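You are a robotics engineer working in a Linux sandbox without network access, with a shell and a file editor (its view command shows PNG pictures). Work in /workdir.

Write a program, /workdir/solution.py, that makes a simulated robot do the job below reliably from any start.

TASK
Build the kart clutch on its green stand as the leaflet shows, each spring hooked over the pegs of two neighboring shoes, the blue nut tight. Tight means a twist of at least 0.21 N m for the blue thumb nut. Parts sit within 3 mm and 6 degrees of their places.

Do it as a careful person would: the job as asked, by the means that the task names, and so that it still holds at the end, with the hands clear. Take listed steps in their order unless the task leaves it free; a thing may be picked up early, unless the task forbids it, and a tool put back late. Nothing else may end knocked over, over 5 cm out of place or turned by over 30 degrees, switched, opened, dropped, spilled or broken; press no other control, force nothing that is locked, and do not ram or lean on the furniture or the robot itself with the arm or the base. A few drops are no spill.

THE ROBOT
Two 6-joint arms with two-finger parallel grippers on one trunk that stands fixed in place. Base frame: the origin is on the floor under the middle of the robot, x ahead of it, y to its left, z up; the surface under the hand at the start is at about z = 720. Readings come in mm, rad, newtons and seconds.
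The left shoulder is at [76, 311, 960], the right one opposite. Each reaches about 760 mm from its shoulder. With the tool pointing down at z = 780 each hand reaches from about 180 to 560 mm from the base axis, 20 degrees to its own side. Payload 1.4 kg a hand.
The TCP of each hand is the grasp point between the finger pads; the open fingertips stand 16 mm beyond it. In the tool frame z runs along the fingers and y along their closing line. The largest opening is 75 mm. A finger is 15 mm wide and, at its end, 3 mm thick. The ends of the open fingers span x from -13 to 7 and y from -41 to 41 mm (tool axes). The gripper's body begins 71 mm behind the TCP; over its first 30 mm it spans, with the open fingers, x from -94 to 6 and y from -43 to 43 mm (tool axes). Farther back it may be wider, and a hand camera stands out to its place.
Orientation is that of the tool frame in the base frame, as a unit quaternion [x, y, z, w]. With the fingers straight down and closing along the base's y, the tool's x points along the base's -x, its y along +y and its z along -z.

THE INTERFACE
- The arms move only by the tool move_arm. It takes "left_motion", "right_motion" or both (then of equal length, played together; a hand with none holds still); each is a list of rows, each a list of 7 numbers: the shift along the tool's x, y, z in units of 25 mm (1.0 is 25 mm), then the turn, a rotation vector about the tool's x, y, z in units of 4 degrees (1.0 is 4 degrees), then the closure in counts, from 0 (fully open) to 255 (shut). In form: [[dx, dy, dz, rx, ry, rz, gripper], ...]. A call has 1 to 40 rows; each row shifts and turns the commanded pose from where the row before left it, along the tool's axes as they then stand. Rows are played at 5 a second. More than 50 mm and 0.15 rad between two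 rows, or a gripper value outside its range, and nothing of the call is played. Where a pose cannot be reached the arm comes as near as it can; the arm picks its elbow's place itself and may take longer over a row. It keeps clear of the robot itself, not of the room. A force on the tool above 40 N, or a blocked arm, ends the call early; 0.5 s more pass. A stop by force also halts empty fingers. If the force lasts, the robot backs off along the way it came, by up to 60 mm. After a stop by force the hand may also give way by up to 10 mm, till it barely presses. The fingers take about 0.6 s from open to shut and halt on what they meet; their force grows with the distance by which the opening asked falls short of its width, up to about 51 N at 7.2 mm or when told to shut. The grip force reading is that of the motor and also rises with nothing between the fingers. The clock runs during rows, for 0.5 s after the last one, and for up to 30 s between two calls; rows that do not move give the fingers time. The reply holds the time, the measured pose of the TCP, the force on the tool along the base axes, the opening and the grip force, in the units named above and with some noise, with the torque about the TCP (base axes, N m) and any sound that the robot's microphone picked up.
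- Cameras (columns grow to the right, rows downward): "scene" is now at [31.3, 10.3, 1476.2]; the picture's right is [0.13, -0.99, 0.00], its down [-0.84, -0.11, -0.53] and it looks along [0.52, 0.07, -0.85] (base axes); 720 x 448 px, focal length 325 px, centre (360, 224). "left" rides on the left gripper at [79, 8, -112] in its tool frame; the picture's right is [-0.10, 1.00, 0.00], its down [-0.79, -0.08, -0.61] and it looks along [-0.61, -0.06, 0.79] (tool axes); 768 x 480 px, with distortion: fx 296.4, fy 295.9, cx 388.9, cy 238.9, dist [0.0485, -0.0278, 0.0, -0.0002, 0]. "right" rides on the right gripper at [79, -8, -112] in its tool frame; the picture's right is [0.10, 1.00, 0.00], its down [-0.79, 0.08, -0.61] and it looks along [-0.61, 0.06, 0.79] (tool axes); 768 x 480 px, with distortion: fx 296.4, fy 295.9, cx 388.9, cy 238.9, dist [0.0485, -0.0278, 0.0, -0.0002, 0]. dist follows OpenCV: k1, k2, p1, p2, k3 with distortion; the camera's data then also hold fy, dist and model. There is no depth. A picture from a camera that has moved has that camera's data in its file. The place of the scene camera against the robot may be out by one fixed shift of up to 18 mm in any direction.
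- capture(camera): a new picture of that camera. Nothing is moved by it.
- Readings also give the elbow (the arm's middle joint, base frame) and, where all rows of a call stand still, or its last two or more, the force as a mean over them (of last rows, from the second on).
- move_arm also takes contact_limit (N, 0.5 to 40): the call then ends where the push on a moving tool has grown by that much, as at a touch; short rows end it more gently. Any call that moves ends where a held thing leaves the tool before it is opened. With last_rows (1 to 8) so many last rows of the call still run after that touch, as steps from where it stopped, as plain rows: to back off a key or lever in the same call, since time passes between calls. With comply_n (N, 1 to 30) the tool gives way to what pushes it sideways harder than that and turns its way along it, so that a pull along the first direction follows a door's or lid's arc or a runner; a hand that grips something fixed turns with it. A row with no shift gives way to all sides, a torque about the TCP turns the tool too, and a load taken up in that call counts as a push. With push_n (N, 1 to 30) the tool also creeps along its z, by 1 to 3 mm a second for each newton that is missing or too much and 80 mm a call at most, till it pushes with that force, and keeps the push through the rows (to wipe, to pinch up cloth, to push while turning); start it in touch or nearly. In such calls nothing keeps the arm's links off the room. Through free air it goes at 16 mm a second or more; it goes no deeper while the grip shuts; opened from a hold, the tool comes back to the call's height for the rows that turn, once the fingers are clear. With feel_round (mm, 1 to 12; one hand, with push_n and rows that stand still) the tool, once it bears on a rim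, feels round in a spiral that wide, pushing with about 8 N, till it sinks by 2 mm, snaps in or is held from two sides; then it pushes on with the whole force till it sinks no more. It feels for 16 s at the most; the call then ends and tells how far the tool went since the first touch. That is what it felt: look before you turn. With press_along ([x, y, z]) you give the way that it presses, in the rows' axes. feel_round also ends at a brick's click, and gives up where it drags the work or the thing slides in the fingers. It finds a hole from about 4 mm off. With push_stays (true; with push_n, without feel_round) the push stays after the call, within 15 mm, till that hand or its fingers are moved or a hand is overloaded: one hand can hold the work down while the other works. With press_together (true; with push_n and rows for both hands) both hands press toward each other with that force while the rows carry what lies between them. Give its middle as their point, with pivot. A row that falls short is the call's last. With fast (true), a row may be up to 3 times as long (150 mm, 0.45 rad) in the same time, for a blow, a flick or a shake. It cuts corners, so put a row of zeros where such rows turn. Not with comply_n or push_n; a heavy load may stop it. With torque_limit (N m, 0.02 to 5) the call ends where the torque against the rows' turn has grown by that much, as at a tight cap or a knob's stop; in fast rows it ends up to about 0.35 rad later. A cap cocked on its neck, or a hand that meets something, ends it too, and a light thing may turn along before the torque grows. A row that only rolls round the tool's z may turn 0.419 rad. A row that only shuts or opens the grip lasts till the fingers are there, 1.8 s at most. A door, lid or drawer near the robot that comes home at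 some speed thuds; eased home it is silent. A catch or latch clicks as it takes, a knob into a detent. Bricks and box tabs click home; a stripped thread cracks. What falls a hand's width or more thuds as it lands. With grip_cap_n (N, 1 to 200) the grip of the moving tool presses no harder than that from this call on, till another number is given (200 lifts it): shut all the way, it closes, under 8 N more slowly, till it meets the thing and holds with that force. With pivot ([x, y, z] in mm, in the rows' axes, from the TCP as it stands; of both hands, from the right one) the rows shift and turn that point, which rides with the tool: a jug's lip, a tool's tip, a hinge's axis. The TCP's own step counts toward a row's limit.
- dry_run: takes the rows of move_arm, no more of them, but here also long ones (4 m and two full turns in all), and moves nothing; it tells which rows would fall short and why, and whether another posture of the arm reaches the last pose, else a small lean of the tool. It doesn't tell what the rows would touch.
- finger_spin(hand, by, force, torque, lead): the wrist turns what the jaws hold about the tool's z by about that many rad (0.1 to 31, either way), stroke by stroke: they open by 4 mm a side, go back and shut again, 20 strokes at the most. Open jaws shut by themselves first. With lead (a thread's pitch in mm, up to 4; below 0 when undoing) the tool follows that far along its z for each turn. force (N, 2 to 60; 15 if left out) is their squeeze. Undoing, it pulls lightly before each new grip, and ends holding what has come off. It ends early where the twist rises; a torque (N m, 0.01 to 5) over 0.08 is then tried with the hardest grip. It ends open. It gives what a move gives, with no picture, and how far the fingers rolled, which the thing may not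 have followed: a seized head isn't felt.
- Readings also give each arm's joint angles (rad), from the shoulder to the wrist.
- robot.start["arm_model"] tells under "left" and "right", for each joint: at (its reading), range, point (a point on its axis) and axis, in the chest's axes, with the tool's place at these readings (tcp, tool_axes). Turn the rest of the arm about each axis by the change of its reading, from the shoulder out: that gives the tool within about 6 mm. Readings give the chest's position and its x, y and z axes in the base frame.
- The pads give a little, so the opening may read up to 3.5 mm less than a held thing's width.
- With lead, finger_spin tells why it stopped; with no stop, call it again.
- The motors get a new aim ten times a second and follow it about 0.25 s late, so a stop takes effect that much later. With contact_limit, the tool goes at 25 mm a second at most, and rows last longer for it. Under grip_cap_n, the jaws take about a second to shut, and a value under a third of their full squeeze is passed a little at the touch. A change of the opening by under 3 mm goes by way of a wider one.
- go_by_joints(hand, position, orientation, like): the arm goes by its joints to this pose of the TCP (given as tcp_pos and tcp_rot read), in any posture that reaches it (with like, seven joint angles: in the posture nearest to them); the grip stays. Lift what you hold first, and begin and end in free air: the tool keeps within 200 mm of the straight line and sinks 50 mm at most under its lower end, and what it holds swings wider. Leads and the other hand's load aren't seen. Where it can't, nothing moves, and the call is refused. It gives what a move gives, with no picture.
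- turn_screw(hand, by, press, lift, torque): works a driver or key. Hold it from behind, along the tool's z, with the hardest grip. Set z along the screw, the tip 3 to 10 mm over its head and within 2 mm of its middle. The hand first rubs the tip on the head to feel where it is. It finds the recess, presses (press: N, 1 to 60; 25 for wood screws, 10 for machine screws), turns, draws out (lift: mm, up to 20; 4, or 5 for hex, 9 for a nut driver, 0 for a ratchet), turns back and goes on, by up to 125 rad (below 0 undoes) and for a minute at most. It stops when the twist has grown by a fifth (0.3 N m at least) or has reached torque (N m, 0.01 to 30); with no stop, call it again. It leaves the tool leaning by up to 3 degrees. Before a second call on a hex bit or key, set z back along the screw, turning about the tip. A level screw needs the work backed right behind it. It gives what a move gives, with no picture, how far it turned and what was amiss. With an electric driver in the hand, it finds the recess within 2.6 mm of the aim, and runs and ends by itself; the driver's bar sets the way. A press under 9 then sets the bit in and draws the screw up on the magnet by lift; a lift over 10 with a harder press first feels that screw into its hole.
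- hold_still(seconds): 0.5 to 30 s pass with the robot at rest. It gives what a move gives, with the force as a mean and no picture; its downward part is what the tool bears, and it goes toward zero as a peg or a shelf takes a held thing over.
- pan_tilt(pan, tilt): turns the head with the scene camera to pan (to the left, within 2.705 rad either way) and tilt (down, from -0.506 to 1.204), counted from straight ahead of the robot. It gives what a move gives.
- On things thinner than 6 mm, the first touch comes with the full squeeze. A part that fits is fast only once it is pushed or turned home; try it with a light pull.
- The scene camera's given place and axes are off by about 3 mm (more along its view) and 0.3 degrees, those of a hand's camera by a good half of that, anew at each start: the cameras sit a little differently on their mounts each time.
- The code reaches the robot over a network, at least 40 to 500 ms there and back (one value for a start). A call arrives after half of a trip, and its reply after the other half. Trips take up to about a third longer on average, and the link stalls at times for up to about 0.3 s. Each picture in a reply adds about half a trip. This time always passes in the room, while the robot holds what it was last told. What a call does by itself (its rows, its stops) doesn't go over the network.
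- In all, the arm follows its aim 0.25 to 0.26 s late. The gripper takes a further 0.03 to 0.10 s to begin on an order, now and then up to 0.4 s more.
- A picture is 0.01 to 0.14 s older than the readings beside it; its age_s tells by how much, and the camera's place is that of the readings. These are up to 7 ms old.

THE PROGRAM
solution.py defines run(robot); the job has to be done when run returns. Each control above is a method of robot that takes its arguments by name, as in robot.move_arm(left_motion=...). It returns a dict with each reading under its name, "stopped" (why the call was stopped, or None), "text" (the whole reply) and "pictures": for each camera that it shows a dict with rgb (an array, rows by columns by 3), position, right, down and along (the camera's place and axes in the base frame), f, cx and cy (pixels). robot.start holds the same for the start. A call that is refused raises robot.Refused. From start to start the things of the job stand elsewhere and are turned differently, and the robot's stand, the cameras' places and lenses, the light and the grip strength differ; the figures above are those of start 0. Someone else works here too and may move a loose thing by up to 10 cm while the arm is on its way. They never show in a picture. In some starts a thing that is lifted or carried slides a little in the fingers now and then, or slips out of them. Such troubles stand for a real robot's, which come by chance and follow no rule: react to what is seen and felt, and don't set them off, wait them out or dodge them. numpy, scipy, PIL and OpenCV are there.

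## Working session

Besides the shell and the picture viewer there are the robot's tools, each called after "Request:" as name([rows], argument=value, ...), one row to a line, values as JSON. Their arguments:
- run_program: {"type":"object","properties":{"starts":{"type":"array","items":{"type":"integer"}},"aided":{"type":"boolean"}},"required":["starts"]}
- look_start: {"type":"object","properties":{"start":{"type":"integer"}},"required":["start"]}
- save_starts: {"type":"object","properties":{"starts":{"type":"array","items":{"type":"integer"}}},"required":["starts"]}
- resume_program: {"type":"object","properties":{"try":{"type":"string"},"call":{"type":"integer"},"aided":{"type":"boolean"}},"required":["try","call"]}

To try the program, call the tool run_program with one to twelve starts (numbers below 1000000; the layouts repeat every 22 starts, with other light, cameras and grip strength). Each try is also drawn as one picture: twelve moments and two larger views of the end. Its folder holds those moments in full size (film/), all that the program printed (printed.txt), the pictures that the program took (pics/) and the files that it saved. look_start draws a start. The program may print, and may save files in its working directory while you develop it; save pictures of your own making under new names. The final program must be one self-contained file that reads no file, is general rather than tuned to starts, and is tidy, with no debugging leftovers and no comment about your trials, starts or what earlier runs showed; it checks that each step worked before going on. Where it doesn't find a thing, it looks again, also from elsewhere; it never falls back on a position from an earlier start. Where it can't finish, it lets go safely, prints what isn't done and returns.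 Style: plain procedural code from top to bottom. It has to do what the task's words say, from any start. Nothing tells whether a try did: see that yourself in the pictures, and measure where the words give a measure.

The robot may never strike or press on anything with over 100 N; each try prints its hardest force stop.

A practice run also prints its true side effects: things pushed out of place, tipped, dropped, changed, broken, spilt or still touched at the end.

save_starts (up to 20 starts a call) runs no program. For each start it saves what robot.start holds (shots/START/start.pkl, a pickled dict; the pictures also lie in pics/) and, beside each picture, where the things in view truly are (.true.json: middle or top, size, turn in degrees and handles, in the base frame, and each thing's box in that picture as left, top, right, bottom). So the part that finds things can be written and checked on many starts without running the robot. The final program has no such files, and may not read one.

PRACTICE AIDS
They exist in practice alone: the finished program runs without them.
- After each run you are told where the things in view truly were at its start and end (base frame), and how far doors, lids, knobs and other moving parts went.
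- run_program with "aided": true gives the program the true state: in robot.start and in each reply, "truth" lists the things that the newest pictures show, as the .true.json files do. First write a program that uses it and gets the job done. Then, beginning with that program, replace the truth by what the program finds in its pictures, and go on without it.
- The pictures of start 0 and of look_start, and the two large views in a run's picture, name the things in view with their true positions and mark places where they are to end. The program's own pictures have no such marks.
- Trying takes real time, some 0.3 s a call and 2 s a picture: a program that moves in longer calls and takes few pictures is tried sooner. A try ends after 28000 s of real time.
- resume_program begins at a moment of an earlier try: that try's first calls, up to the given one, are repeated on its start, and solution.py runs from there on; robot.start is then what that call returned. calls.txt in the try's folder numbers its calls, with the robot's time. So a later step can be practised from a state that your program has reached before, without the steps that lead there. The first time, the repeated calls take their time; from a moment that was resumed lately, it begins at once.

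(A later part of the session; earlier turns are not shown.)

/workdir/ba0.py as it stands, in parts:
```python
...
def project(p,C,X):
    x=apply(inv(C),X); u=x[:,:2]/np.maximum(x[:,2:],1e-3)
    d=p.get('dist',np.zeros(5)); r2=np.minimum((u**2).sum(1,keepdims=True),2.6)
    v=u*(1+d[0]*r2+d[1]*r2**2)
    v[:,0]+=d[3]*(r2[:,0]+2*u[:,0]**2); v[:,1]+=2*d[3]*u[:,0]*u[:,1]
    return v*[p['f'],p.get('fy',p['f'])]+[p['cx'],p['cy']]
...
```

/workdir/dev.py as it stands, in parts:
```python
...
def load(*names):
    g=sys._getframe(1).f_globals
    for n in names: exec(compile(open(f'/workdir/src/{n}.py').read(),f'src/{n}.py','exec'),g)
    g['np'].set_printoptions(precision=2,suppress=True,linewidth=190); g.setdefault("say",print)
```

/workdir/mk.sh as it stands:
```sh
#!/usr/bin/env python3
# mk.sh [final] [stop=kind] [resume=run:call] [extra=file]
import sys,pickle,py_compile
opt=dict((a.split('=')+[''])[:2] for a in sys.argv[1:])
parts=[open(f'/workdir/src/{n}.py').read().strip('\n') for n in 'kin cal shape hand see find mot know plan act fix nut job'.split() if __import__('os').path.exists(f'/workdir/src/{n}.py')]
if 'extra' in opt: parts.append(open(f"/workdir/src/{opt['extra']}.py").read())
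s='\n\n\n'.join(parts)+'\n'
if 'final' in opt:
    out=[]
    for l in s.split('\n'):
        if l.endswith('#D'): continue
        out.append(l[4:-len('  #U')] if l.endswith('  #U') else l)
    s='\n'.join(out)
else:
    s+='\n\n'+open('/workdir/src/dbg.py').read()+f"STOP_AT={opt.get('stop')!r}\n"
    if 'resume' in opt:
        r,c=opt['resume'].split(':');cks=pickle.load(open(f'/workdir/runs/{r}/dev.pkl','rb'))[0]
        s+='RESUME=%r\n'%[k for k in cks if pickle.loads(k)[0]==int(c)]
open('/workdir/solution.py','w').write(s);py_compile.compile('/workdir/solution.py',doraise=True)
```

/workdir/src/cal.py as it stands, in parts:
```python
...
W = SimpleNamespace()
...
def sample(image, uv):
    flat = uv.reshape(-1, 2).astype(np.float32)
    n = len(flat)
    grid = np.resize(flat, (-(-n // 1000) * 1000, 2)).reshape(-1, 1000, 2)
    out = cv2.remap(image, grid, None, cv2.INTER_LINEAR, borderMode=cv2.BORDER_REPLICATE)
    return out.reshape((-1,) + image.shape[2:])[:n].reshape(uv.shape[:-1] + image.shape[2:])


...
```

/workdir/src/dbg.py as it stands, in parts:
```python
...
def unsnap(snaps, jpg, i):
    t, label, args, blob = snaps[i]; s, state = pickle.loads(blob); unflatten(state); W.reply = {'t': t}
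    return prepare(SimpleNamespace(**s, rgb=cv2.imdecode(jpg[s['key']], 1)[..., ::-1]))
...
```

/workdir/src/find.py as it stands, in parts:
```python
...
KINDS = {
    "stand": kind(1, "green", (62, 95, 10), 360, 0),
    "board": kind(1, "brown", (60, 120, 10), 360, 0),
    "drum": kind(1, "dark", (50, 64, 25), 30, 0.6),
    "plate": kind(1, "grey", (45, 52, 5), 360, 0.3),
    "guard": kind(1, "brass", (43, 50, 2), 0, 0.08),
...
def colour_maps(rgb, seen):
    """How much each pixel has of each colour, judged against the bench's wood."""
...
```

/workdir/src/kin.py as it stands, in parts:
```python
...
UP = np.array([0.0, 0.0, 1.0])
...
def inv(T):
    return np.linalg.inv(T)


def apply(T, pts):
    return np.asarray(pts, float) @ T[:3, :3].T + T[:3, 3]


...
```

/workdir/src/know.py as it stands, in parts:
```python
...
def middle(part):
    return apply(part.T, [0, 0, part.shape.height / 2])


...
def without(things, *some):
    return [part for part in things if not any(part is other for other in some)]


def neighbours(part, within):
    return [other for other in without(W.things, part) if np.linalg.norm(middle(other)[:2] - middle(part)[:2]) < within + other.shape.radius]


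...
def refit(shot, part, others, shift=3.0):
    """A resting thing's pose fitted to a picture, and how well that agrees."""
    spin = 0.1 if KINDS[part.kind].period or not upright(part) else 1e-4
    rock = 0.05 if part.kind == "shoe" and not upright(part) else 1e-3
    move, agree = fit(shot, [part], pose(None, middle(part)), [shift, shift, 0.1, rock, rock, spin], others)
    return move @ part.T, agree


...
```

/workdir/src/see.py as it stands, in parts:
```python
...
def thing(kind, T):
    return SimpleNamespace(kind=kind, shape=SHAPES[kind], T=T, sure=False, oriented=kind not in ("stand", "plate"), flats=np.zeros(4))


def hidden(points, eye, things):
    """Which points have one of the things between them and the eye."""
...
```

```bash
cd /workdir && ./mk.sh final && cat src/hand.py src/mot.py src/dbg.py src/e12.py
```

```text
def slab(*levels):
    """Corners of a convex piece, from rectangles given as (z, x0, x1, y0, y1)."""
    return np.array([[x, y, z] for z, x0, x1, y0, y1 in levels for x in (x0, x1) for y in (y0, y1)], float)


TIP = np.array([0.0, 0.0, 16.0])
FINGER = [slab((16, -6.5, 6.5, 0, 3), (-16, -35, 7.5, 0, 8)), slab((-16, -35, 7.5, 0, 8), (-42, -60, 8, 0, 21), (-53, -86, 8, 0, 26), (-70, -92, 8, 0, 26))]
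FINGER_OUTLINE = np.array([[-31.1, 0, -20], [-21.1, 0, -3], [-5.5, 0, 16], [6, 0, 16], [6, 2.75, 16], [7.5, 4.15, 1], [7.5, 6.6, -13], [7.5, 13.75, -30]]) + [0, 37.9, 0]
BODY = [slab((-61, -92, 8, -40, 40), (-101, -94, 8, -43, 43)), slab((-100, -80, -8, -36, 36), (-200, -80, -8, -36, 36)),
        slab((-108, 0, 86, -21, 21), (-136, 0, 86, -21, 21)), slab((-108, 86, 94, -21, 21), (-136, 86, 98, -21, 21))]
FACES = [np.unique(ConvexHull(piece).equations.round(6), axis=0) for piece in FINGER + BODY]


def gripper_corners(opening):
    fingers = [(piece + [0, opening / 2, 0]) * [1, side, 1] for side in (1, -1) for piece in FINGER]
    return fingers + BODY


def clearance(T, opening, cloud):
    """About how far the gripper at a pose stays from the bench and from a cloud of points."""
    gap = apply(T, np.vstack(gripper_corners(opening)))[:, 2].min() - TABLE
    p = apply(inv(T), cloud)
    p[:, 1] = abs(p[:, 1])
    for k, faces in enumerate(FACES):
        offsets = faces[:, 3] - (faces[:, 1] * opening / 2 if k < len(FINGER) else 0)
        gap = (p @ faces[:, :3].T + offsets).max(1).min(initial=gap)
    return gap


def too_near(T, gap):
    """How far the gripper at a pose has to go forward to keep a gap to the plate that the arms stand on, and to all above it."""
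    p = apply(T, np.vstack(BODY[:3]))
    return np.minimum(155 + gap - p[:, 0], 2 * (410 + gap - abs(p[:, 1]))).max(initial=0)
# How far each joint lags behind its command: bare friction, more for each N m that it bears, and the sag for each N m.
FRICTION = np.array([[4.8, 5, 3, 13.5, 11.3, 13.5], [0, 2.4, 3, 9, 13, 0], [0, -0.3, -0.6, 0, -17, 0]]) * 1e-3
STIFFNESS = np.array([80.0, 80, 80, 10, 10, 10])
SURVEY = [(300, 480, 930, -5, 0, 0), (480, 470, 930, 30, -20, 0), (450, 350, 900, 15, 70, 0), (520, 280, 930, 35, 0, 10), (320, 290, 920, -5, -60, 0),
          (400, 150, 900, 5, -90, -10), (500, 80, 930, 30, 10, 0), (300, 60, 920, -5, 30, 10), (380, 100, 880, 20, 80, 0)]
PARK = (220, 560, 960, 0, 0, 0)


class Setback(Exception):
    """A step did not work out; the job looks again and has another go."""


def counts(opening):
    return float(np.clip(255 * (1 - opening / 75), 0, 255))


def read_joints(reply, hand):
    """The motor angles, sharpened by the finer reading of the tool's place."""
    q = joints(reply, hand)
    T, P, A = chain(hand, q)
    seen = read_pose(reply, hand)
    J = np.vstack([np.eye(6) / 7e-4, np.cross(A, T[:3, 3] - P).T / 0.1, A.T / 1e-3])
    r = np.r_[np.zeros(6), (seen[:3, 3] - T[:3, 3]) / 0.1, rotvec(seen[:3, :3] @ T[:3, :3].T) / 1e-3]
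    return q + np.linalg.lstsq(J, r, rcond=None)[0]


def follow(arm, q):
    """Keeps track of the side of its backlash on which each joint rests."""
    arm.slack = np.clip(arm.slack + (q - arm.q) / 2e-3, -1, 1)
    arm.q = q


def note(reply):
    for hand, arm in W.arm.items():
        follow(arm, read_joints(reply, hand))
        arm.opening = reply[hand + "_opening"]
    W.reply = reply
    return reply


def tool(hand):
    return true_tool(hand, W.arm[hand].q, W.arm[hand].slack)


def row(A, B):
    D = inv(A) @ B
    return np.round(np.r_[D[:3, 3] / 25, np.degrees(rotvec(D[:3, :3])) / 4], 3)


def gripping(hand, width):
    """Whether the fingers stand as far apart as they do on something of this width."""
    return max(width - 4.5, 0.45 * width) < W.arm[hand].opening < width + 3


def send(hand, rows, **options):
    """Has rows played. Tells whether all of them were; if not, the arms' commands begin anew from where they stand."""
    reply = note(W.robot.move_arm(**{hand + "_motion": rows}, **options))
    stopped = reply["stopped"] or "out of reach" in reply["text"]
    if stopped:
        say("STOP", hand, reply["stopped"], [l for l in reply["text"].split("\n") if not l.startswith(("left", "right", "chest", "head", "t:", "stopped"))])  #D
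        for side, arm in W.arm.items():
            arm.aim, arm.doubt = fk(side, arm.q), 0.6
    return not stopped


def play(hand, aims, **options):
    """Commands a list of joint angles, one a row. Tells whether all of them were played."""
    arm = W.arm[hand]
    rows, last = [], ik(hand, arm.aim)
    for q in aims:
        q = np.clip(q, np.maximum(LIMITS[:, 0] + 0.005, [-9, -9, 0.33, -9, -9, -9]), LIMITS[:, 1] - 0.005)
        whole = row(arm.aim, fk(hand, q))
        n = max(1, math.ceil(np.linalg.norm(whole[:3]) * 25 / 46), math.ceil(np.radians(np.linalg.norm(whole[3:]) * 4) / 0.138))
        for k in range(1, n + 1):
            step = row(arm.aim, fk(hand, last + (q - last) * k / n))
            rows.append(step.tolist() + [arm.grip])
            arm.aim = arm.aim @ pose(rot(np.radians(4 * step[3:])), 25 * step[:3])
        last = q
    rows += [[0.0] * 6 + [arm.grip]] * 3
    for first in range(0, len(rows), 40):
        done = send(hand, rows[first:first + 40], **options)
        if arm.held and not gripping(hand, arm.hold.width):
            name, arm.held, arm.load, W.last_seen = arm.held.kind, None, 0.0, tool(hand)[:3, 3]
            raise Setback("the %s slipped out of the fingers" % name)
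        if not done:
            return False
    return True


def sag(hand, q):
    """How far the joints have to be led to bear the arm and its load."""
    T, P, A = chain(hand, q + W.model[hand][:6])
    lever = np.cross(A, T[:3, 3] - P)[:, 2] * 1e-3
    return FRICTION[2] * gravity_torque(hand, q) + lever * W.arm[hand].load / STIFFNESS


def lead(hand, path):
    """Aims for a path of motor angles: each joint is led by its friction, in the way that it moves, and by its share of the load."""
    arm = W.arm[hand]
    aims, at = [], arm.q.copy()
    for q in path:
        moves = abs(q - at) > 1.2e-3
        arm.way = np.where(moves, np.sign(q - at), arm.way)
        at = np.where(moves, q, at)
        aims.append(q + arm.way * (arm.friction + FRICTION[1] * abs(gravity_torque(hand, q))) + sag(hand, q))
    return aims


def drive(hand, path, free=True, **options):
    """Follows a path of motor angles. In free air, what is left of the way improves the figures for friction and for the commanded pose."""
    arm = W.arm[hand]
    start = arm.q  #D
    done = play(hand, lead(hand, path), **options)
    DRIVES.append((hand, start, path[-1], ik(hand, arm.aim), arm.q, arm.way, arm.load, 0, free and done, len(path), arm.friction.copy()))  #D
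    if done and free:
        miss = path[-1] - arm.q
        arm.friction = np.clip(arm.friction + 0.06 * np.clip(miss, -0.005, 0.005) * arm.way, FRICTION[0] - 0.005, FRICTION[0] + 0.005)
        gain = max(arm.doubt, 0.6 * ramp(abs(miss).max(), 0.01, 0.025)) / max(1, abs(miss).max() / 0.04)
        arm.aim, arm.doubt = fk(hand, ik(hand, arm.aim) - gain * miss), max(0.2, 0.7 * arm.doubt)
    return done


def eased(length, angle, step):
    """Shares of a way, row by row, that start and end gently."""
    n = math.ceil(max(length / step, angle / 0.125) * 1.25) + 1
    speed = np.minimum(1, np.minimum(np.arange(1, n + 1) / 2, np.arange(n, 0, -1) ** 1.5 / 6))
    return np.cumsum(speed) / speed.sum()


def joint_path(hand, a, b, step=44.0):
    T = [fk(hand, a + (b - a) * k / 4) for k in range(5)]
    length = max(np.linalg.norm(q[:3, 3] - p[:3, 3]) for p, q in zip(T, T[1:])) * 4
    angle = max(np.linalg.norm(rotvec(p[:3, :3].T @ q[:3, :3])) for p, q in zip(T, T[1:])) * 4
    return [a + (b - a) * s for s in eased(length, max(angle, 0.8 * abs(b - a).max()), step)]


def angles(hand, T):
    """Motor angles for a tool pose; one that lies too far out is drawn in toward the shoulder."""
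    inward = unit(np.r_[[60, 300 * SIDE[hand]] - T[:2, 3], 0])
    for pull in range(0, 120, 3):
        q = motor_angles(hand, shifted(T, pull * inward))
        if q is not None and q[2] > 0.38:
            break
    if margin(q) < -0.3:
        raise Setback("the arm does not reach there")
    return q


def line(hand, A, B, step):
    """Motor angles along a straight way between two tool poses; slower where the elbow has to swing far for it."""
    shift, spin = B[:3, 3] - A[:3, 3], rotvec(B[:3, :3] @ A[:3, :3].T)
    length = max(np.linalg.norm(shift), 200 * abs(angles(hand, A)[2] - angles(hand, B)[2]))
    return [angles(hand, pose(rot(spin * s) @ A[:3, :3], A[:3, 3] + shift * s)) for s in eased(length, np.linalg.norm(spin), step)]


def move(hand, T, step=20.0, **options):
    return drive(hand, line(hand, tool(hand), T, step), **options)


def set_grip(hand, opening):
    W.arm[hand].grip = counts(opening)
    for _ in range(2):
        if send(hand, [[0.0] * 6 + [W.arm[hand].grip]]):
            return


def relax(hand):
    """Aims the arm at where it is, so that it no longer presses."""
    play(hand, [W.arm[hand].q + sag(hand, W.arm[hand].q)])


def open_clear(hand, opening):
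    """Opens the fingers, and wider if they come to rest on something between them."""
    set_grip(hand, opening)
    if W.arm[hand].opening > opening + 1.5:
        say("WIDER", opening, W.arm[hand].opening)  #D
        set_grip(hand, W.arm[hand].opening + 6)


def posture(hand, x, y, z, tilt, roll, lean):
    s = SIDE[hand]
    R = tool_axes(math.atan2(s * (y - 300), x - 60), math.radians(tilt)) @ rot([math.radians(lean) * s, 0, 0]) @ rot([0, 0, math.radians(roll) * s])
    return ik(hand, pose(R, [x, y * s, z]))


def swing(hand, q):
    return drive(hand, joint_path(hand, W.arm[hand].q, q))


def shoot(camera):
    pic = W.robot.capture(camera=camera)["pictures"][camera]
    K, dist = lens(pic)
    shot = SimpleNamespace(hand=camera, rgb=pic["rgb"], K=K, dist=dist, C=W.head @ camera_pose(pic), given=camera_pose(pic))
    if camera in SIDE:
        arm = W.arm[camera]
        shot.q, shot.slack, shot.scatter, shot.opening = arm.q, arm.slack, np.zeros(6), arm.opening
        if camera not in W.mount:
            return shot
        shot.C = model_camera(shot)[0]
    return prepare(shot)


def wake(robot):
    W.robot, W.reply, W.mount, W.head = robot, robot.start, {}, np.eye(4)
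    W.things, W.built, W.tried, W.relays, W.last_seen = [], [], [], 0, None
    W.model = {hand: MODEL_MEAN.copy() for hand in SIDE}
    W.arm = {}
    for hand in SIDE:
        q = read_joints(robot.start, hand)
        W.arm[hand] = SimpleNamespace(q=q, aim=fk(hand, q), slack=np.zeros(6), way=np.ones(6), friction=FRICTION[0].copy(), doubt=0.4,
                                      grip=0.0, opening=75.0, load=0.0, held=None, parked=True)


def nominal_mount(shots):
    """Where a hand's camera is said to sit on its tool; the places given with its pictures are all out by one shift."""
    tools = [fk(s.hand, s.q) for s in shots]
    A = np.vstack([np.c_[T[:3, :3], np.eye(3)] for T in tools] + [0.15 * np.eye(6)[3:]])
    place = np.linalg.lstsq(A, np.concatenate([s.given[:3, 3] - T[:3, 3] for s, T in zip(shots, tools)] + [np.zeros(3)]), rcond=None)[0][:3]
    return pose(Rotation.from_matrix([T[:3, :3].T @ s.given[:3, :3] for s, T in zip(shots, tools)]).mean().as_matrix(), place)


def survey():
    """Takes pictures of the bench from many postures and calibrates both arms with them."""
    shots = []
    for hand in SIDE:
        swing(hand, posture(hand, *PARK))
    for hand in SIDE:
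        own = []
        for view in SURVEY:
            swing(hand, posture(hand, *view))
            own.append(shoot(hand))
        swing(hand, posture(hand, *PARK))
        W.mount[hand] = nominal_mount(own)
        measure_mount(own)
        for s in own:
            s.C = model_camera(s)[0]
        shots += own
    used = calibrate(shots)
    say("calibrated", used)  #D
    return [prepare(s) for s in shots]
import pickle, os, time, glob, traceback
np.set_printoptions(precision=2, suppress=True, linewidth=190)
TILES = []
DEV = SimpleNamespace(calls=0, n=0, live=False, truth=None)
def say(*a): print('%4.0f' % (W.reply['t'] if hasattr(W, 'reply') else 0), *a, **({'file': DEV.log, 'flush': True} if DEV.live else {}))
def show(s, group, others=(), label='', size=320, around=None):
    P = visible_edges(s, group, others)[0]
    uv = project(s, P) if len(P) > 3 else project(s, np.array([middle(g) for g in group]))
    box = uv if around is None else project(s, apply(group[0].T, at_height(arc(14), around)))
    c = (box.min(0) + box.max(0)) / 2; h = max((box.max(0) - box.min(0)).max() / 2 + 10, 25); sc = size / 2 / h
    M = np.array([[sc, 0, size / 2 - sc * c[0]], [0, sc, size / 2 - sc * c[1]]])
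    im = cv2.warpAffine(np.asarray(s.rgb, np.uint8), M, (size, size), flags=cv2.INTER_CUBIC); im = (255 * (im / 255.) ** .7).astype(np.uint8)
    for p in (uv @ M[:, :2].T + M[:, 2])[:len(P)]: cv2.circle(im, tuple(np.round(p * 16).astype(int)), 9, (0, 255, 255), -1, cv2.LINE_AA, 4)
    cv2.putText(im, '%d t%d %s' % (len(TILES), W.reply['t'] if hasattr(W, 'reply') else 0, label), (3, 14), 0, .5, (255, 0, 255), 1, cv2.LINE_AA)
    TILES.append(cv2.imencode('.jpg', im[..., ::-1], [1, 85])[1]); LABELS.append((W.reply['t'] if hasattr(W, 'reply') else 0, label))
LABELS = []
def true_of(word): return [(x["centre"], x["yaw"]) for x in (DEV.truth or []) if word in x["name"]]
def frame_turn():
    """My frame's turn against the true one, from the first truth."""
    if not hasattr(DEV, "turned"):
        pairs = [(middle(p)[:2], np.array(x["centre"][:2])) for p in DEV.first for x in DEV.first_truth if p.kind in x["name"] and np.linalg.norm(middle(p)[:2] - x["centre"][:2]) < 35]
        A = cv2.estimateAffinePartial2D(*np.float32(pairs).transpose(1, 0, 2).copy(), ransacReprojThreshold=5)[0]
        DEV.turned = -heading(A[:, 0]); say("frame turn %.1f" % math.degrees(DEV.turned), len(pairs))
    return DEV.turned
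def truth_report():
    if not hasattr(DEV, "first"): DEV.first = [thing(p.kind, p.T.copy()) for p in W.things]
    if not DEV.truth or not W.built: return
    S = W.built[0].T; out = []
    hub = next((x for k in ("plate", "bush", "drum", "spacer") for x in DEV.truth if k in x["name"] and any(p.kind == k for p in W.built)), None)
    if hub is None: return
    S = turn(heading(S[:, 0]) - frame_turn(), np.r_[hub["centre"][:2], 720])
    for x in DEV.truth:
        p = apply(inv(S), x["centre"])
        if np.hypot(*p[:2]) > 60: continue
        name = x["name"].split()[-1]; yaw = x["yaw"] - math.degrees(heading(S[:, 0]))
        if np.hypot(*p[:2]) > 15: out.append("%s r%.0f a%.0f z%.0f y%.0f" % (name, np.hypot(*p[:2]), (math.degrees(heading(p)) + 20) % 90 - 20, p[2], (yaw + 20) % 90 - 20) + " t%d" % x["tilt"])
        else: out.append("%s (%.0f %.0f %.0f) y%.0f" % (name, *p, (yaw + 180) % 360 - 180) + " t%d" % x["tilt"])
    say("TRUTH", "; ".join(sorted(out)))
def final_truth():
    if not DEV.truth: return
    for hand in SIDE:
        S = W.built[0].T[:3, 3]; az = heading(S - [60, 300 * SIDE[hand], 0]); T = pose(tool_axes(az, 0.5), S + [-110 * math.cos(az), -110 * math.sin(az), 70])
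        if strain(hand, T) < math.inf: travel(hand, T); shoot(hand); truth_report()
def sounds(): return [l for l in W.reply["text"].split("\n") if not l.startswith(("left", "right", "chest", "head", "t:"))]
def tiles(name, T=None, cols=6, size=320):
    t = [cv2.resize(cv2.imdecode(x, 1), (size, size), interpolation=cv2.INTER_AREA) for x in (TILES if T is None else T)]; t += [0 * t[0]] * (-len(t) % cols)
    cv2.imwrite(name, np.vstack([np.hstack(t[i:i + cols]) for i in range(0, len(t), cols)]))
class Proxy:
    def __init__(self, robot): self.r = robot; self.start = robot.start; self.Refused = robot.Refused
    def __getattr__(self, name):
        def call(**kw):
            out = getattr(self.r, name)(**kw); DEV.calls += 1; DEV.truth = out.get('truth', DEV.truth)
            if name != 'capture':
                DEV.heard = [l for l in out['text'].split('\n') if not l.startswith(('left', 'right', 'chest', 'head', 't:', 'stops so far'))]
                if DEV.heard and not out['stopped']: say('HEARD', DEV.heard)
            CALLS.append((DEV.calls, name, kw, {k: v for k, v in out.items() if k not in ('pictures', 'truth')}, {h: ik(h, a.aim) for h, a in getattr(W, 'arm', {}).items()})); return out
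        return call
def harness(robot):
    DEV.first_truth = robot.start.get("truth"); DEV.live = True; DEV.log = open('log.txt', 'w'); return Proxy(robot)
def flat_state():
    index = list(W.things) + [a.held for a in W.arm.values() if a.held]
    at = lambda p: next(i for i, o in enumerate(index) if o is p)
    s = {k: v for k, v in vars(W).items() if k not in ('robot', 'reply', 'things', 'built', 'arm')}
    arms = {h: {**vars(a), 'held': at(a.held) if a.held else None} for h, a in W.arm.items()}
    return s, [{k: v for k, v in vars(p).items() if k != 'shape'} for p in index], len(W.things), [at(p) for p in W.built], arms
def unflatten(state):
    s, parts, n, built, arms = state
    vars(W).update(s); index = [thing(p['kind'], p['T']) for p in parts]
    for a, p in zip(index, parts): vars(a).update(p)
    W.things, W.built = index[:n], [index[i] for i in built]
    W.arm = {h: SimpleNamespace(**{**a, 'held': None if a['held'] is None else index[a['held']]}) for h, a in arms.items()}
SNAPS = []; JPG = {}
def snap(label, shot, *args):
    if not DEV.live: return
    if not hasattr(shot, 'key'): shot.key = len(JPG); JPG[shot.key] = cv2.imencode('.jpg', np.asarray(shot.rgb, np.uint8)[..., ::-1], [1, 96, cv2.IMWRITE_JPEG_SAMPLING_FACTOR, cv2.IMWRITE_JPEG_SAMPLING_FACTOR_444])[1]
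    SNAPS.append((W.reply['t'], label, args, pickle.dumps(({k: v for k, v in vars(shot).items() if k not in ('rgb', 'soft', 'free')}, flat_state()))))
def unsnap(snaps, jpg, i):
    t, label, args, blob = snaps[i]; s, state = pickle.loads(blob); unflatten(state); W.reply = {'t': t}
    return prepare(SimpleNamespace(**s, rgb=cv2.imdecode(jpg[s['key']], 1)[..., ::-1]))
CKS = []; CALLS = []; DRIVES = []
def checkpoint(this):
    CKS.append(pickle.dumps((DEV.calls, {k: v for k, v in W.reply.items() if k not in ('pictures', 'text', 'truth')}, flat_state()))); say('#', DEV.calls, this.kind); truth_report()
    if this.kind == globals().get('STOP_AT'): raise SystemExit
def restore(robot):
    if 'RESUME' not in globals(): return False
    DEV.calls, reply, state = pickle.loads(RESUME[0]); unflatten(state); W.robot, W.reply = robot, reply
    say('resumed', DEV.calls); return True
if 'run' in globals():
    real_run = globals().get('experiment', run)
    def run(robot):
        try: real_run(robot)
        except SystemExit: pass
        except Exception: print(traceback.format_exc()[-700:]); say(traceback.format_exc())
        finally:
            say('end, cpu %.0f' % time.process_time()); pickle.dump((CKS, TILES, LABELS), open('dev.pkl', 'wb')); pickle.dump((CALLS, DRIVES), open('calls.pkl', 'wb')); pickle.dump((SNAPS, JPG), open('snaps.pkl', 'wb'))
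real_send, real_pick = send, pick
DROP = SimpleNamespace(picks=0, plan=None, row=None)
def pick(plan):
    real_pick(plan)
    if DROP.plan is None:
        DROP.rng = np.random.default_rng(int(1e6 * abs(W.model["left"][0])) % 9973)
        DROP.plan = set(DROP.rng.choice(30, 4, replace=False))
    DROP.row = (int(DROP.rng.integers(7, 14)) if DROP.rng.random() < 0.8 else int(DROP.rng.integers(14, 26))) if DROP.picks in DROP.plan else None
    DROP.picks += 1
def send(hand, rows, **options):
    arm = W.arm[hand]
    if DROP.row is not None and arm.held and len(rows) > 3:
        k, DROP.row = min(DROP.row, len(rows) - 4), None
        rows = [r[:6] + [counts(arm.hold.width + 5) if i >= k else r[6]] for i, r in enumerate(rows)][:k + 3]
        real_send(hand, rows, **options); say("DROP", arm.held.kind, arm.hold.width, k, carried(hand).T[:3, 3], "stand", W.built[0].T[:2, 3])
        for side, a in W.arm.items(): a.aim, a.doubt = fk(side, a.q), 0.6
        name, arm.held, arm.load, W.last_seen = arm.held.kind, None, 0.0, tool(hand)[:3, 3]
        raise Setback("the %s slipped out of the fingers" % name)
    return real_send(hand, rows, **options)
real_seek = seek
def seek(name):
    try: real_seek(name); DROP.lost = 0
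    except Setback:
        say("LOST", name, [(x["centre"], x["tilt"]) for x in DEV.truth if name in x["name"]]); DROP.lost = getattr(DROP, "lost", 0) + 1
        if DROP.lost > 1: raise SystemExit
        raise
```

```bash
cd /workdir && cat src/kin.py src/cal.py; cat t90.py t84.py; ls runs | tail -30
```

```text
import itertools
import math
from types import SimpleNamespace

import numpy as np
import cv2
from scipy.spatial import ConvexHull
from scipy.spatial.distance import cdist
from scipy.spatial.transform import Rotation

SIDE = {"left": 1.0, "right": -1.0}
LIMITS = np.array([[-2.583, 3.019], [-1.535, 2.059], [0.035, 3.054], [-1.535, 1.535], [0.035, 3.106], [-2.059, 2.059]])
UP = np.array([0.0, 0.0, 1.0])


def unit(v):
    v = np.asarray(v, float)
    return v / np.linalg.norm(v)


def rot(v):
    return cv2.Rodrigues(np.asarray(v, float))[0]


def rotvec(R):
    return Rotation.from_matrix(R).as_rotvec()


def pose(R=None, p=(0, 0, 0)):
    T = np.eye(4)
    if R is not None:
        T[:3, :3] = R
    T[:3, 3] = p
    return T


def inv(T):
    return np.linalg.inv(T)


def apply(T, pts):
    return np.asarray(pts, float) @ T[:3, :3].T + T[:3, 3]


def shifted(T, by):
    return pose(T[:3, :3], T[:3, 3] + by)


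def heading(v):
    return math.atan2(v[1], v[0])


def wrap(a):
    return (a + math.pi) % (2 * math.pi) - math.pi


def geometry(hand):
    s = SIDE[hand]
    points = np.array([[60, 300 * s, 960], [80, 300 * s, 960], [80, 300 * s, 1224], [20, 300 * s, 1469], [20, 300 * s, 1543], [20, 300 * s, 1543]], float)
    axes = np.array([[0, 0, -s], [0, 1, 0], [0, 1, 0], [0, 1, 0], [-s, 0, 0], [0, 1, 0]], float)
    tool = pose(np.array([[1, 0, 0], [0, 0, s], [0, -s, 0]], float).T, [64, 133.7 * s, 1543])
    return points, axes, tool


def chain(hand, q):
    points, axes, tool = geometry(hand)
    T = np.eye(4)
    P, A = [], []
    for p, a, angle in zip(points, axes, q):
        P.append(apply(T, p))
        A.append(T[:3, :3] @ a)
        R = rot(a * angle)
        T = T @ pose(R, p - R @ p)
    return T @ tool, np.array(P), np.array(A)


def fk(hand, q):
    return chain(hand, q)[0]


def ik(hand, T):
    """Joint angles (elbow up) for a tool pose, or None."""
    s = SIDE[hand]
    w = T[:3, 3] - 44 * T[:3, 0] - 166.3 * T[:3, 2] - [60, 300 * s, 960]
    az = math.atan2(w[1], w[0])
    R = rot([0, 0, -az]) @ T[:3, :3]
    z = R[:, 2]
    q5 = math.acos(np.clip(-s * z[1], -1, 1))
    pitch = math.atan2(z[0], z[2]) % (2 * math.pi)
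    r = math.hypot(w[0], w[1]) - 20 - 74 * math.sin(pitch)
    h = w[2] - 74 * math.cos(pitch)
    fore, bend = math.hypot(60, 245), math.atan2(60, 245)
    c = (r * r + h * h - 264 ** 2 - fore ** 2) / (2 * 264 * fore)
    if abs(c) > 1:
        return None
    e = math.acos(c)
    q2 = math.atan2(r, h) - math.atan2(fore * math.sin(e), 264 + fore * math.cos(e))
    q3 = e + bend
    x = rot([s * q5, 0, 0]) @ rot([0, -pitch, 0]) @ R[:, 0]
    return np.array([-s * az, q2, q3, wrap(pitch - q2 - q3), q5, math.atan2(-x[2], x[0])])


def margin(q):
    if q is None:
        return -1.0
    return min(np.min(q - LIMITS[:, 0]), np.min(LIMITS[:, 1] - q), q[2] - 0.42, q[1] + 0.47)


def tool_axes(azimuth, tilt=0.0, roll=0.0):
    """Fingers down, leaning by tilt toward azimuth, camera at the back, then rolled about the fingers."""
    return rot([0, 0, azimuth]) @ rot([0, -tilt, 0]) @ np.diag([-1.0, 1.0, -1.0]) @ rot([0, 0, roll])


def joints(reply, hand):
    return np.delete(np.array(reply[hand + "_joint angles"], float), 2)


def read_pose(reply, hand):
    return pose(Rotation.from_quat(reply[hand + "_tcp_rot"]).as_matrix(), reply[hand + "_tcp_pos"])


def camera_pose(pic):
    R = np.array([pic["right"], pic["down"], pic["along"]], float).T
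    u, _, vt = np.linalg.svd(R)
    return pose(u @ vt, pic["position"])
TABLE = 720.0
W = SimpleNamespace()

# Per arm: joint offsets, arm mount (shift, tilt), camera mount, sag under load, backlash, wrist play.
MODEL_MEAN = np.r_[np.zeros(6), 0, 0, 0, 0, -0.01, np.zeros(6), 9e-4, 4e-4, 3e-3, 3e-3, 2.3e-3, 9e-4, 5e-4, 9e-4, 1.2e-3, 1.3e-3, 3e-3, 2e-3, 2e-3]
MODEL_SIGMA = np.r_[.04, .03, .03, .04, .05, .08, 3, 3, 3, .008, .015, 0.4, 0.4, 0.5, .003, .003, .003, 4e-4, 6e-4, 2e-3, 3e-3, np.full(6, 6e-4), np.full(3, 1.2e-3)]
NM = len(MODEL_MEAN)
JOINT_SCATTER = np.array([1.4, 0.8, 0.8, 1.2, 1.5, 1.5]) * 1e-3


def skew(v):
    v = np.asarray(v, float)
    out = np.zeros(v.shape[:-1] + (3, 3))
    out[..., 2, 1], out[..., 0, 2], out[..., 1, 0] = v[..., 0], v[..., 1], v[..., 2]
    return out - np.swapaxes(out, -1, -2)


def gravity_torque(hand, q):
    T, P, A = chain(hand, q)
    masses = [(1, (P[1] + P[2]) / 2, 1.4), (2, (P[2] + P[3]) / 2, 1.0), (3, (P[3] + P[4]) / 2, 0.5),
              (5, T[:3, 3] - 110 * T[:3, 2] - 40 * T[:3, 0], 1.0), (5, T[:3, 3], W.arm[hand].load / 9.81)]
    torque = np.zeros(6)
    for last, c, m in masses:
        arm = c - P[:last + 1]
        torque[:last + 1] += 9.81e-3 * m * (arm[:, 0] * A[:last + 1, 1] - arm[:, 1] * A[:last + 1, 0])
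    return torque


def joint_terms(hand, q, slack):
    """How the model's parameters add to the motor angles."""
    g = gravity_torque(hand, q)
    B = np.zeros((6, NM))
    B[:, :6] = np.eye(6)
    B[1:5, 17:21] = np.diag(g[1:5])
    B[:, 21:27] = -np.diag(slack)
    B[3:, 27:] = np.diag(np.tanh(g[3:] / 0.15))
    return B


def arm_mount(hand):
    m = W.model[hand]
    root = np.array([60, 300 * SIDE[hand], 960])
    R = rot([m[9], m[10], 0])
    return pose(R, root + m[6:9] - R @ root)


def camera_mount(hand):
    m = W.model[hand]
    return W.mount[hand] @ pose(rot(m[14:17]), m[11:14])


def true_tool(hand, q, slack=np.zeros(6)):
    return arm_mount(hand) @ fk(hand, q + joint_terms(hand, q, slack) @ W.model[hand])


def motor_angles(hand, T):
    link = ik(hand, inv(arm_mount(hand)) @ T)
    return None if link is None else link - joint_terms(hand, link - W.model[hand][:6], np.zeros(6)) @ W.model[hand]


def model_camera(shot):
    """The camera's pose by the arm model, with its derivatives by the parameters and by the joints."""
    hand = shot.hand
    B = joint_terms(hand, shot.q, shot.slack)
    T, P, A = chain(hand, shot.q + B @ W.model[hand] + shot.scatter)
    M = arm_mount(hand)
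    C = M @ T @ camera_mount(hand)
    P, A = apply(M, P), A @ M[:3, :3].T
    J = np.vstack([np.cross(A, C[:3, 3] - P).T, A.T])
    D = J @ B
    D[:3, 6:9] = np.eye(3)
    D[:3, 9:11] = -skew(C[:3, 3] - P[0])[:, :2]
    D[3:5, 9:11] = np.eye(2)
    D[:3, 11:14] = D[3:, 14:17] = C[:3, :3]
    return C, D, J


def lens(pic):
    return np.array([[pic["f"], 0, pic["cx"]], [0, pic.get("fy", pic["f"]), pic["cy"]], [0, 0, 1.0]]), np.array(pic.get("dist", np.zeros(5)), float)


def pixels(shot, x):
    """Pixels of points given in the camera's frame."""
    u = x[..., :2] / np.maximum(x[..., 2:], 1e-3)
    r2 = np.minimum((u ** 2).sum(-1, keepdims=True), 2.6)
    u = u * (1 + shot.dist[0] * r2 + shot.dist[1] * r2 ** 2)
    return u * shot.K[[0, 1], [0, 1]] + shot.K[:2, 2]


def project(shot, pts):
    return pixels(shot, apply(inv(shot.C), pts))


def rays(shot, uv):
    d = (np.asarray(uv, float) - shot.K[:2, 2]) / shot.K[[0, 1], [0, 1]]
    u = d
    for _ in range(5):
        r2 = np.minimum((u ** 2).sum(-1, keepdims=True), 2.6)
        u = d / (1 + shot.dist[0] * r2 + shot.dist[1] * r2 ** 2)
    return np.concatenate([u, np.ones_like(u[..., :1])], -1)


def on_plane(C, d, z):
    w = d @ C[:3, :3].T
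    return C[:3, 3] + w * (z - C[2, 3]) / np.minimum(w[..., 2:], -1e-6)


def sample(image, uv):
    flat = uv.reshape(-1, 2).astype(np.float32)
    n = len(flat)
    grid = np.resize(flat, (-(-n // 1000) * 1000, 2)).reshape(-1, 1000, 2)
    out = cv2.remap(image, grid, None, cv2.INTER_LINEAR, borderMode=cv2.BORDER_REPLICATE)
    return out.reshape((-1,) + image.shape[2:])[:n].reshape(uv.shape[:-1] + image.shape[2:])


def grain_features(shot):
    """SIFT features of the bench's grain, found in a top-down copy of the picture."""
    xs, ys = np.meshgrid(np.arange(190.0, 720), np.arange(-600.0, 660))
    x = apply(inv(shot.C), np.stack([xs, ys, np.full(xs.shape, TABLE)], -1))
    uv = pixels(shot, x)
    ok = (np.linalg.norm(x[..., :2], axis=-1) < 1.55 * x[..., 2]) & (np.linalg.norm(x, axis=-1) < 540)
    ok &= (uv > 3).all(-1) & (uv < [764, 476]).all(-1) & ~((uv[..., 1] > 182) & (abs(uv[..., 0] - 389) < 255))
    if ok.sum() < 5000:
        return None
    left, top, w, h = cv2.boundingRect(ok.astype(np.uint8))
    uv, ok = uv[top:top + h, left:left + w], ok[top:top + h, left:left + w]
    rgb = np.log(sample(shot.rgb.astype(np.float32), uv) + 5)
    soft = cv2.GaussianBlur(rgb, (0, 0), 1.5)
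    wood = abs(soft[..., 0] - soft[..., 2] - np.median((soft[..., 0] - soft[..., 2])[ok])) < 0.17
    wood &= soft[..., 1] > np.median(soft[..., 1][ok]) - 0.45
    mask = cv2.erode((ok & wood).astype(np.uint8), np.ones((9, 9), np.uint8))
    grey = rgb.mean(-1)
    detail = cv2.GaussianBlur(grey, (0, 0), 0.8) - cv2.GaussianBlur(grey, (0, 0), 5)
    points, codes = cv2.SIFT_create(1500, contrastThreshold=0.015).detectAndCompute(np.clip(detail * 1000 + 128, 0, 255).astype(np.uint8), mask)
    if len(points) < 20:
        return None
    xy = np.array([k.pt for k in points]) + [190 + left, -600 + top]
    return xy, codes, rays(shot, project(shot, np.c_[xy, np.full(len(xy), TABLE)]))


def grain_matches(shots):
    features = [grain_features(s) for s in shots]
    matches = []
    for i, j in itertools.combinations(range(len(shots)), 2):
        if features[i] is None or features[j] is None:
            continue
        (xa, ca, ra), (xb, cb, rb) = features[i], features[j]
        gap = (ca ** 2).sum(1)[:, None] + (cb ** 2).sum(1) - 2 * ca @ cb.T
        gap[cdist(xa, xb) > 80] = 1e9
        best = gap.argmin(1)
        two = np.partition(gap, 1, axis=1)
        a = np.flatnonzero((two[:, 0] < 0.6 * two[:, 1]) & (two[:, 1] < 1e8))
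        if len(a) < 14:
            continue
        H, inliers = cv2.findHomography(xa[a], xb[best[a]], cv2.RANSAC, 1.2)
        if H is not None and inliers.sum() >= 14:
            a = a[inliers.ravel() > 0]
            matches.append((i, j, ra[a], rb[best[a]]))
    return matches


def table_points(C, d):
    """Where rays meet the bench, how that changes with the camera's pose, and a pixel's size there."""
    X = on_plane(C, d, TABLE)
    w = X - C[:3, 3]
    slide = np.eye(3)[:2] - (w[:, :2] / w[:, 2:])[:, :, None] * UP
    return X[:, :2], np.concatenate([slide, -slide @ skew(w)], 2), (w ** 2).sum(1) / (C[2, 3] - TABLE) / 296


def calibrate(shots):
    """Fits both arm models so that all pictures agree on the bench's grain. Tells how many pictures took part."""
    matches = grain_matches(shots)
    n = len(shots)
    x = mean = np.r_[W.model["left"], W.model["right"], np.zeros(6 * n)]
    weight = np.r_[MODEL_SIGMA, MODEL_SIGMA, np.tile(JOINT_SCATTER, n)] ** -2.0
    for step in range(22):
        A = np.zeros((6 * n, len(x)))
        for i, s in enumerate(shots):
            s.C, D, J = model_camera(s)
            first = 0 if s.hand == "left" else NM
            A[6 * i:6 * i + 6, first:first + NM] = D
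            A[6 * i:6 * i + 6, 2 * NM + 6 * i:2 * NM + 6 * i + 6] = J
        H, g = np.zeros((6 * n, 6 * n)), np.zeros(6 * n)
        agree = np.zeros(n)
        for i, j, a, b in matches:
            Xa, Ja, sa = table_points(shots[i].C, a)
            Xb, Jb, sb = table_points(shots[j].C, b)
            size = np.hypot(sa, sb) / 1.4
            r = (Xa - Xb) / size[:, None]
            miss = np.linalg.norm(r, axis=1)
            w = min(1, 40 / len(a)) / 0.4 ** 2 / (1 + (miss / max(0.6, 30 * 0.65 ** step)) ** 2) ** 2
            J = np.concatenate([Ja, -Jb], 2) / size[:, None, None]
            at = np.r_[6 * i:6 * i + 6, 6 * j:6 * j + 6]
            H[np.ix_(at, at)] += np.einsum("n,nak,nal->kl", w, J, J)
            g[at] += np.einsum("n,nak,na->k", w, J, r)
            agree[[i, j]] += (miss < 0.8).sum()
        info = A.T @ H @ A + np.diag(weight)
        x = x - np.linalg.solve(info, A.T @ g + weight * (x - mean))
        W.model = {"left": x[:NM], "right": x[NM:2 * NM]}
        for i, s in enumerate(shots):
            s.scatter = x[2 * NM + 6 * i:2 * NM + 6 * i + 6]
    cov = np.linalg.inv(info)
    W.model_cov = {"left": cov[:NM, :NM], "right": cov[NM:2 * NM, NM:2 * NM]}
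    return {hand: sum(s.hand == hand and a > 25 for s, a in zip(shots, agree)) for hand in SIDE}
from dev import *; load(*'kin cal shape hand see find mot know plan act fix nut job dbg'.split())
say=lambda *a:None
n,reply,state=pickle.loads(pickle.load(open('runs/023_start88/dev.pkl','rb'))[0][3]);unflatten(state);W.reply=reply
rng=np.random.default_rng(0)
for kind in('shoe','spring','weight','bush'):
  part=[p for p in W.things if p.kind==kind][0]
  for R in rests(kind)[1:]:
    for k in range(2):
      part.T=laid(kind,rot(UP*rng.uniform(0,6))@R,np.r_[W.bench[rng.integers(len(W.bench))][:2]*0+[330+100*k,-250],TABLE]); seq=[];t=time.time()
      for _ in range(4):
        if upright(part): break
        plan=taking(part,[],{})
        if not plan.hand: seq.append('NONE');break
        T=stance(part)@plan.G; part.T=facing(part,T); arm=W.arm[plan.hand]; arm.held,arm.hold,arm.lay,arm.grasp=part,plan.grip,part.T[:3,:3],inv(part.T)@T
        W.things=without(W.things,part); T=relay(plan.hand,open_seats(STEP['spacer'])[:0]); P=T@inv(arm.grasp); arm.held=None; W.things.append(part)
        seq.append('%s w%.0f t%.0f>%.0f slant %.0f low %.1f'%(plan.hand[0],plan.grip.width,math.degrees(plan.tilt),math.degrees(math.atan2(-T[2,0],-T[2,2])),math.degrees(slant(P)),apply(P,part.shape.points)[:,2].min()-TABLE))
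        part.T=laid(kind,P[:3,:3],np.r_[apply(P,[0,0,part.shape.height/2])[:2],TABLE])
      print(kind,np.degrees(rotvec(R)).round(),seq,'%.1fs'%(time.time()-t))
  part.T=turn(0,[700,500,TABLE])
import re,glob,sys
for f in sorted(glob.glob(sys.argv[1]+'/log.txt')):
    L=open(f).read().split('\n'); print('==',f[5:-8],L[-2])
    s=[re.sub(r'SETBACK the |STOP ','',l)[:70].strip() for l in L if re.search('SETBACK|WIDER|HEARD|STOP',l) and 'torque grew' not in l]
    if s: print('  ',' ; '.join(s))
    st=[(l.split()[3],'S' if 'torque grew' in L[i-1] else '',re.search(r'\[\s*\S+\s*,\s*\S+\s*,\s*(\S+)\]',l)[1]) for i,l in enumerate(L) if 'stroke went' in l]
    print('   strokes',len(st),' '.join(a+b for a,b,c in st[-4:]),'pecks',sum('peck' in l for l in L),'relays',sum(' relay' in l for l in L),'straighten',sum(' straighten' in l for l in L))
    T=[l for l in L if 'TRUTH' in l]
    for l in [x for x in T if x.count('spring')>=3 and 'guard' not in x][-1:]+[x for x in T[-2:] if 'shoe' in x or 'spring' in x]:
        print('   ',' '.join(re.findall(r'(?:plate \S+ \S+ \S+|shoe r\d+|spring r\d+) (?:a\S+ z\d+ )?y-?\d+',l)).replace('shoe ','|').replace('spring ','/').replace(' z55','').replace(' z63',''))
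023_start101
023_start104
023_start105
023_start106
023_start88
023_start89
023_start90
023_start91
023_start92
023_start94
023_start98
023_start99
024_start105
024_start88
024_start90
024_start91
024_start92
024_start98
025_start110
025_start111
025_start113
025_start115
025_start116
025_start117
025_start119
025_start122
025_start124
025_start125
025_start126
025_start129
```

```bash
cd /workdir && cat dev.py | head -30; cat > t93.py <<'E'
import pickle,glob,collections,numpy as np
D=collections.defaultdict(list)
for f in sorted(glob.glob('runs/02[0-5]*/dev.pkl')):
    try: L=pickle.load(open(f,'rb'))[2]
    except Exception: continue
    for t,l in L:
        w=l.split()
        if w[0]=='track' and float(w[2])>0: D['track '+w[1]].append(float(w[2]))
        elif len(w)==2 and w[0] not in('stand','flat') and t<300: D['first '+w[0]].append(float(w[1]))
for k in sorted(D): print(k,len(D[k]),np.percentile(D[k],[0,2,10,25,50,90]).round(2))
E
python3 t93.py
```

```text
import pickle,glob,time,sys
def load(*names):
    g=sys._getframe(1).f_globals
    for n in names: exec(compile(open(f'/workdir/src/{n}.py').read(),f'src/{n}.py','exec'),g)
    g['np'].set_printoptions(precision=2,suppress=True,linewidth=190); g.setdefault("say",print)
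first board 58 [0.57 0.61 0.63 0.65 0.67 0.71]
first bush 58 [0.48 0.54 0.57 0.66 0.7  0.81]
first drum 116 [0.62 0.64 0.66 0.67 0.69 0.72]
first guard 116 [0.65 0.66 0.74 0.78 0.8  0.86]
first nut 116 [0.01 0.59 0.67 0.73 0.81 0.9 ]
first plate 124 [0.05 0.18 0.59 0.64 0.7  0.78]
first shoe 242 [0.24 0.61 0.73 0.77 0.79 0.83]
first spacer 129 [0.02 0.09 0.65 0.73 0.76 0.81]
first spring 232 [0.41 0.46 0.48 0.51 0.54 0.59]
first washer 58 [0.71 0.71 0.73 0.77 0.8  0.82]
first weight 232 [0.31 0.64 0.81 0.88 0.91 0.95]
track board 287 [0.19 0.33 0.45 0.53 0.59 0.68]
track bush 89 [0.09 0.41 0.63 0.67 0.73 0.81]
track drum 118 [0.37 0.4  0.46 0.54 0.59 0.64]
track guard 64 [0.04 0.55 0.62 0.66 0.71 0.76]
track nut 76 [0.07 0.62 0.7  0.76 0.81 0.86]
track plate 234 [0.03 0.46 0.55 0.6  0.66 0.73]
track shoe 730 [0.04 0.53 0.67 0.72 0.75 0.8 ]
track spacer 125 [0.02 0.19 0.6  0.64 0.67 0.71]
track spring 813 [0.05 0.32 0.57 0.65 0.72 0.82]
track washer 159 [0.37 0.61 0.65 0.69 0.72 0.8 ]
track weight 521 [0.1  0.35 0.78 0.87 0.9  0.94]
```

```bash
cd /workdir && cat > t94.py <<'E'
from dev import *; load(*'kin cal shape hand see find mot know plan act fix nut job dbg'.split())
import collections
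say=lambda *a:None
def share(shot,part,maps):
    pts=apply(part.T,part.shape.cloud)
    eye=shot.C[:3,3]
    pts=pts[~hidden(pts+0.5*UP,eye,[part])]
    uv=project(shot,pts)
    return sample(maps[KINDS[part.kind].colour],uv).mean(), sample(shot.free,uv).mean()
D=collections.defaultdict(list)
rng=np.random.default_rng(0)
for f in sorted(glob.glob('runs/02[25]*/snaps.pkl')):
    S,J=pickle.load(open(f,'rb'))
    for i in rng.choice(len(S),min(len(S),14),replace=False):
        shot=unsnap(S,J,i); maps=colour_maps(shot.rgb.astype(np.float32),shot.free>0)
        for p in without(W.things,*W.built):
            off=shot.C[:3,3]-middle(p)
            if not p.sure or np.linalg.norm(off)>330 or off[2]<0.55*np.linalg.norm(off): continue
            x=apply(inv(shot.C),middle(p))
            if x[2]<0.6*np.linalg.norm(x): continue
            q=thing(p.kind,p.T); q.T,a=refit(shot,q,without(neighbours(p,60),p))
            s,fr=share(shot,q,maps)
            if fr>0.98 and a>0.5: D[p.kind].append(s)
for k in D: print(k,len(D[k]),np.percentile(D[k],[0,5,10,25,50,90]).round(2))
E
timeout 550 python3 t94.py
```

```text
shoe 76 [0.36 0.41 0.42 0.46 0.49 0.62]
drum 21 [0.72 0.78 0.84 0.88 0.89 0.9 ]
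spring 8 [0.81 0.82 0.83 0.85 0.86 0.9 ]
washer 3 [0.8  0.81 0.81 0.83 0.85 0.87]
weight 92 [0.71 0.82 0.85 0.86 0.87 0.91]
bush 33 [0.04 0.09 0.13 0.32 0.67 0.73]
plate 17 [0.75 0.75 0.76 0.8  0.81 0.83]
nut 2 [0.6  0.6  0.6  0.6  0.61 0.61]
spacer 2 [0.57 0.58 0.59 0.63 0.69 0.78]
guard 1 [0.75 0.75 0.75 0.75 0.75 0.75]
```

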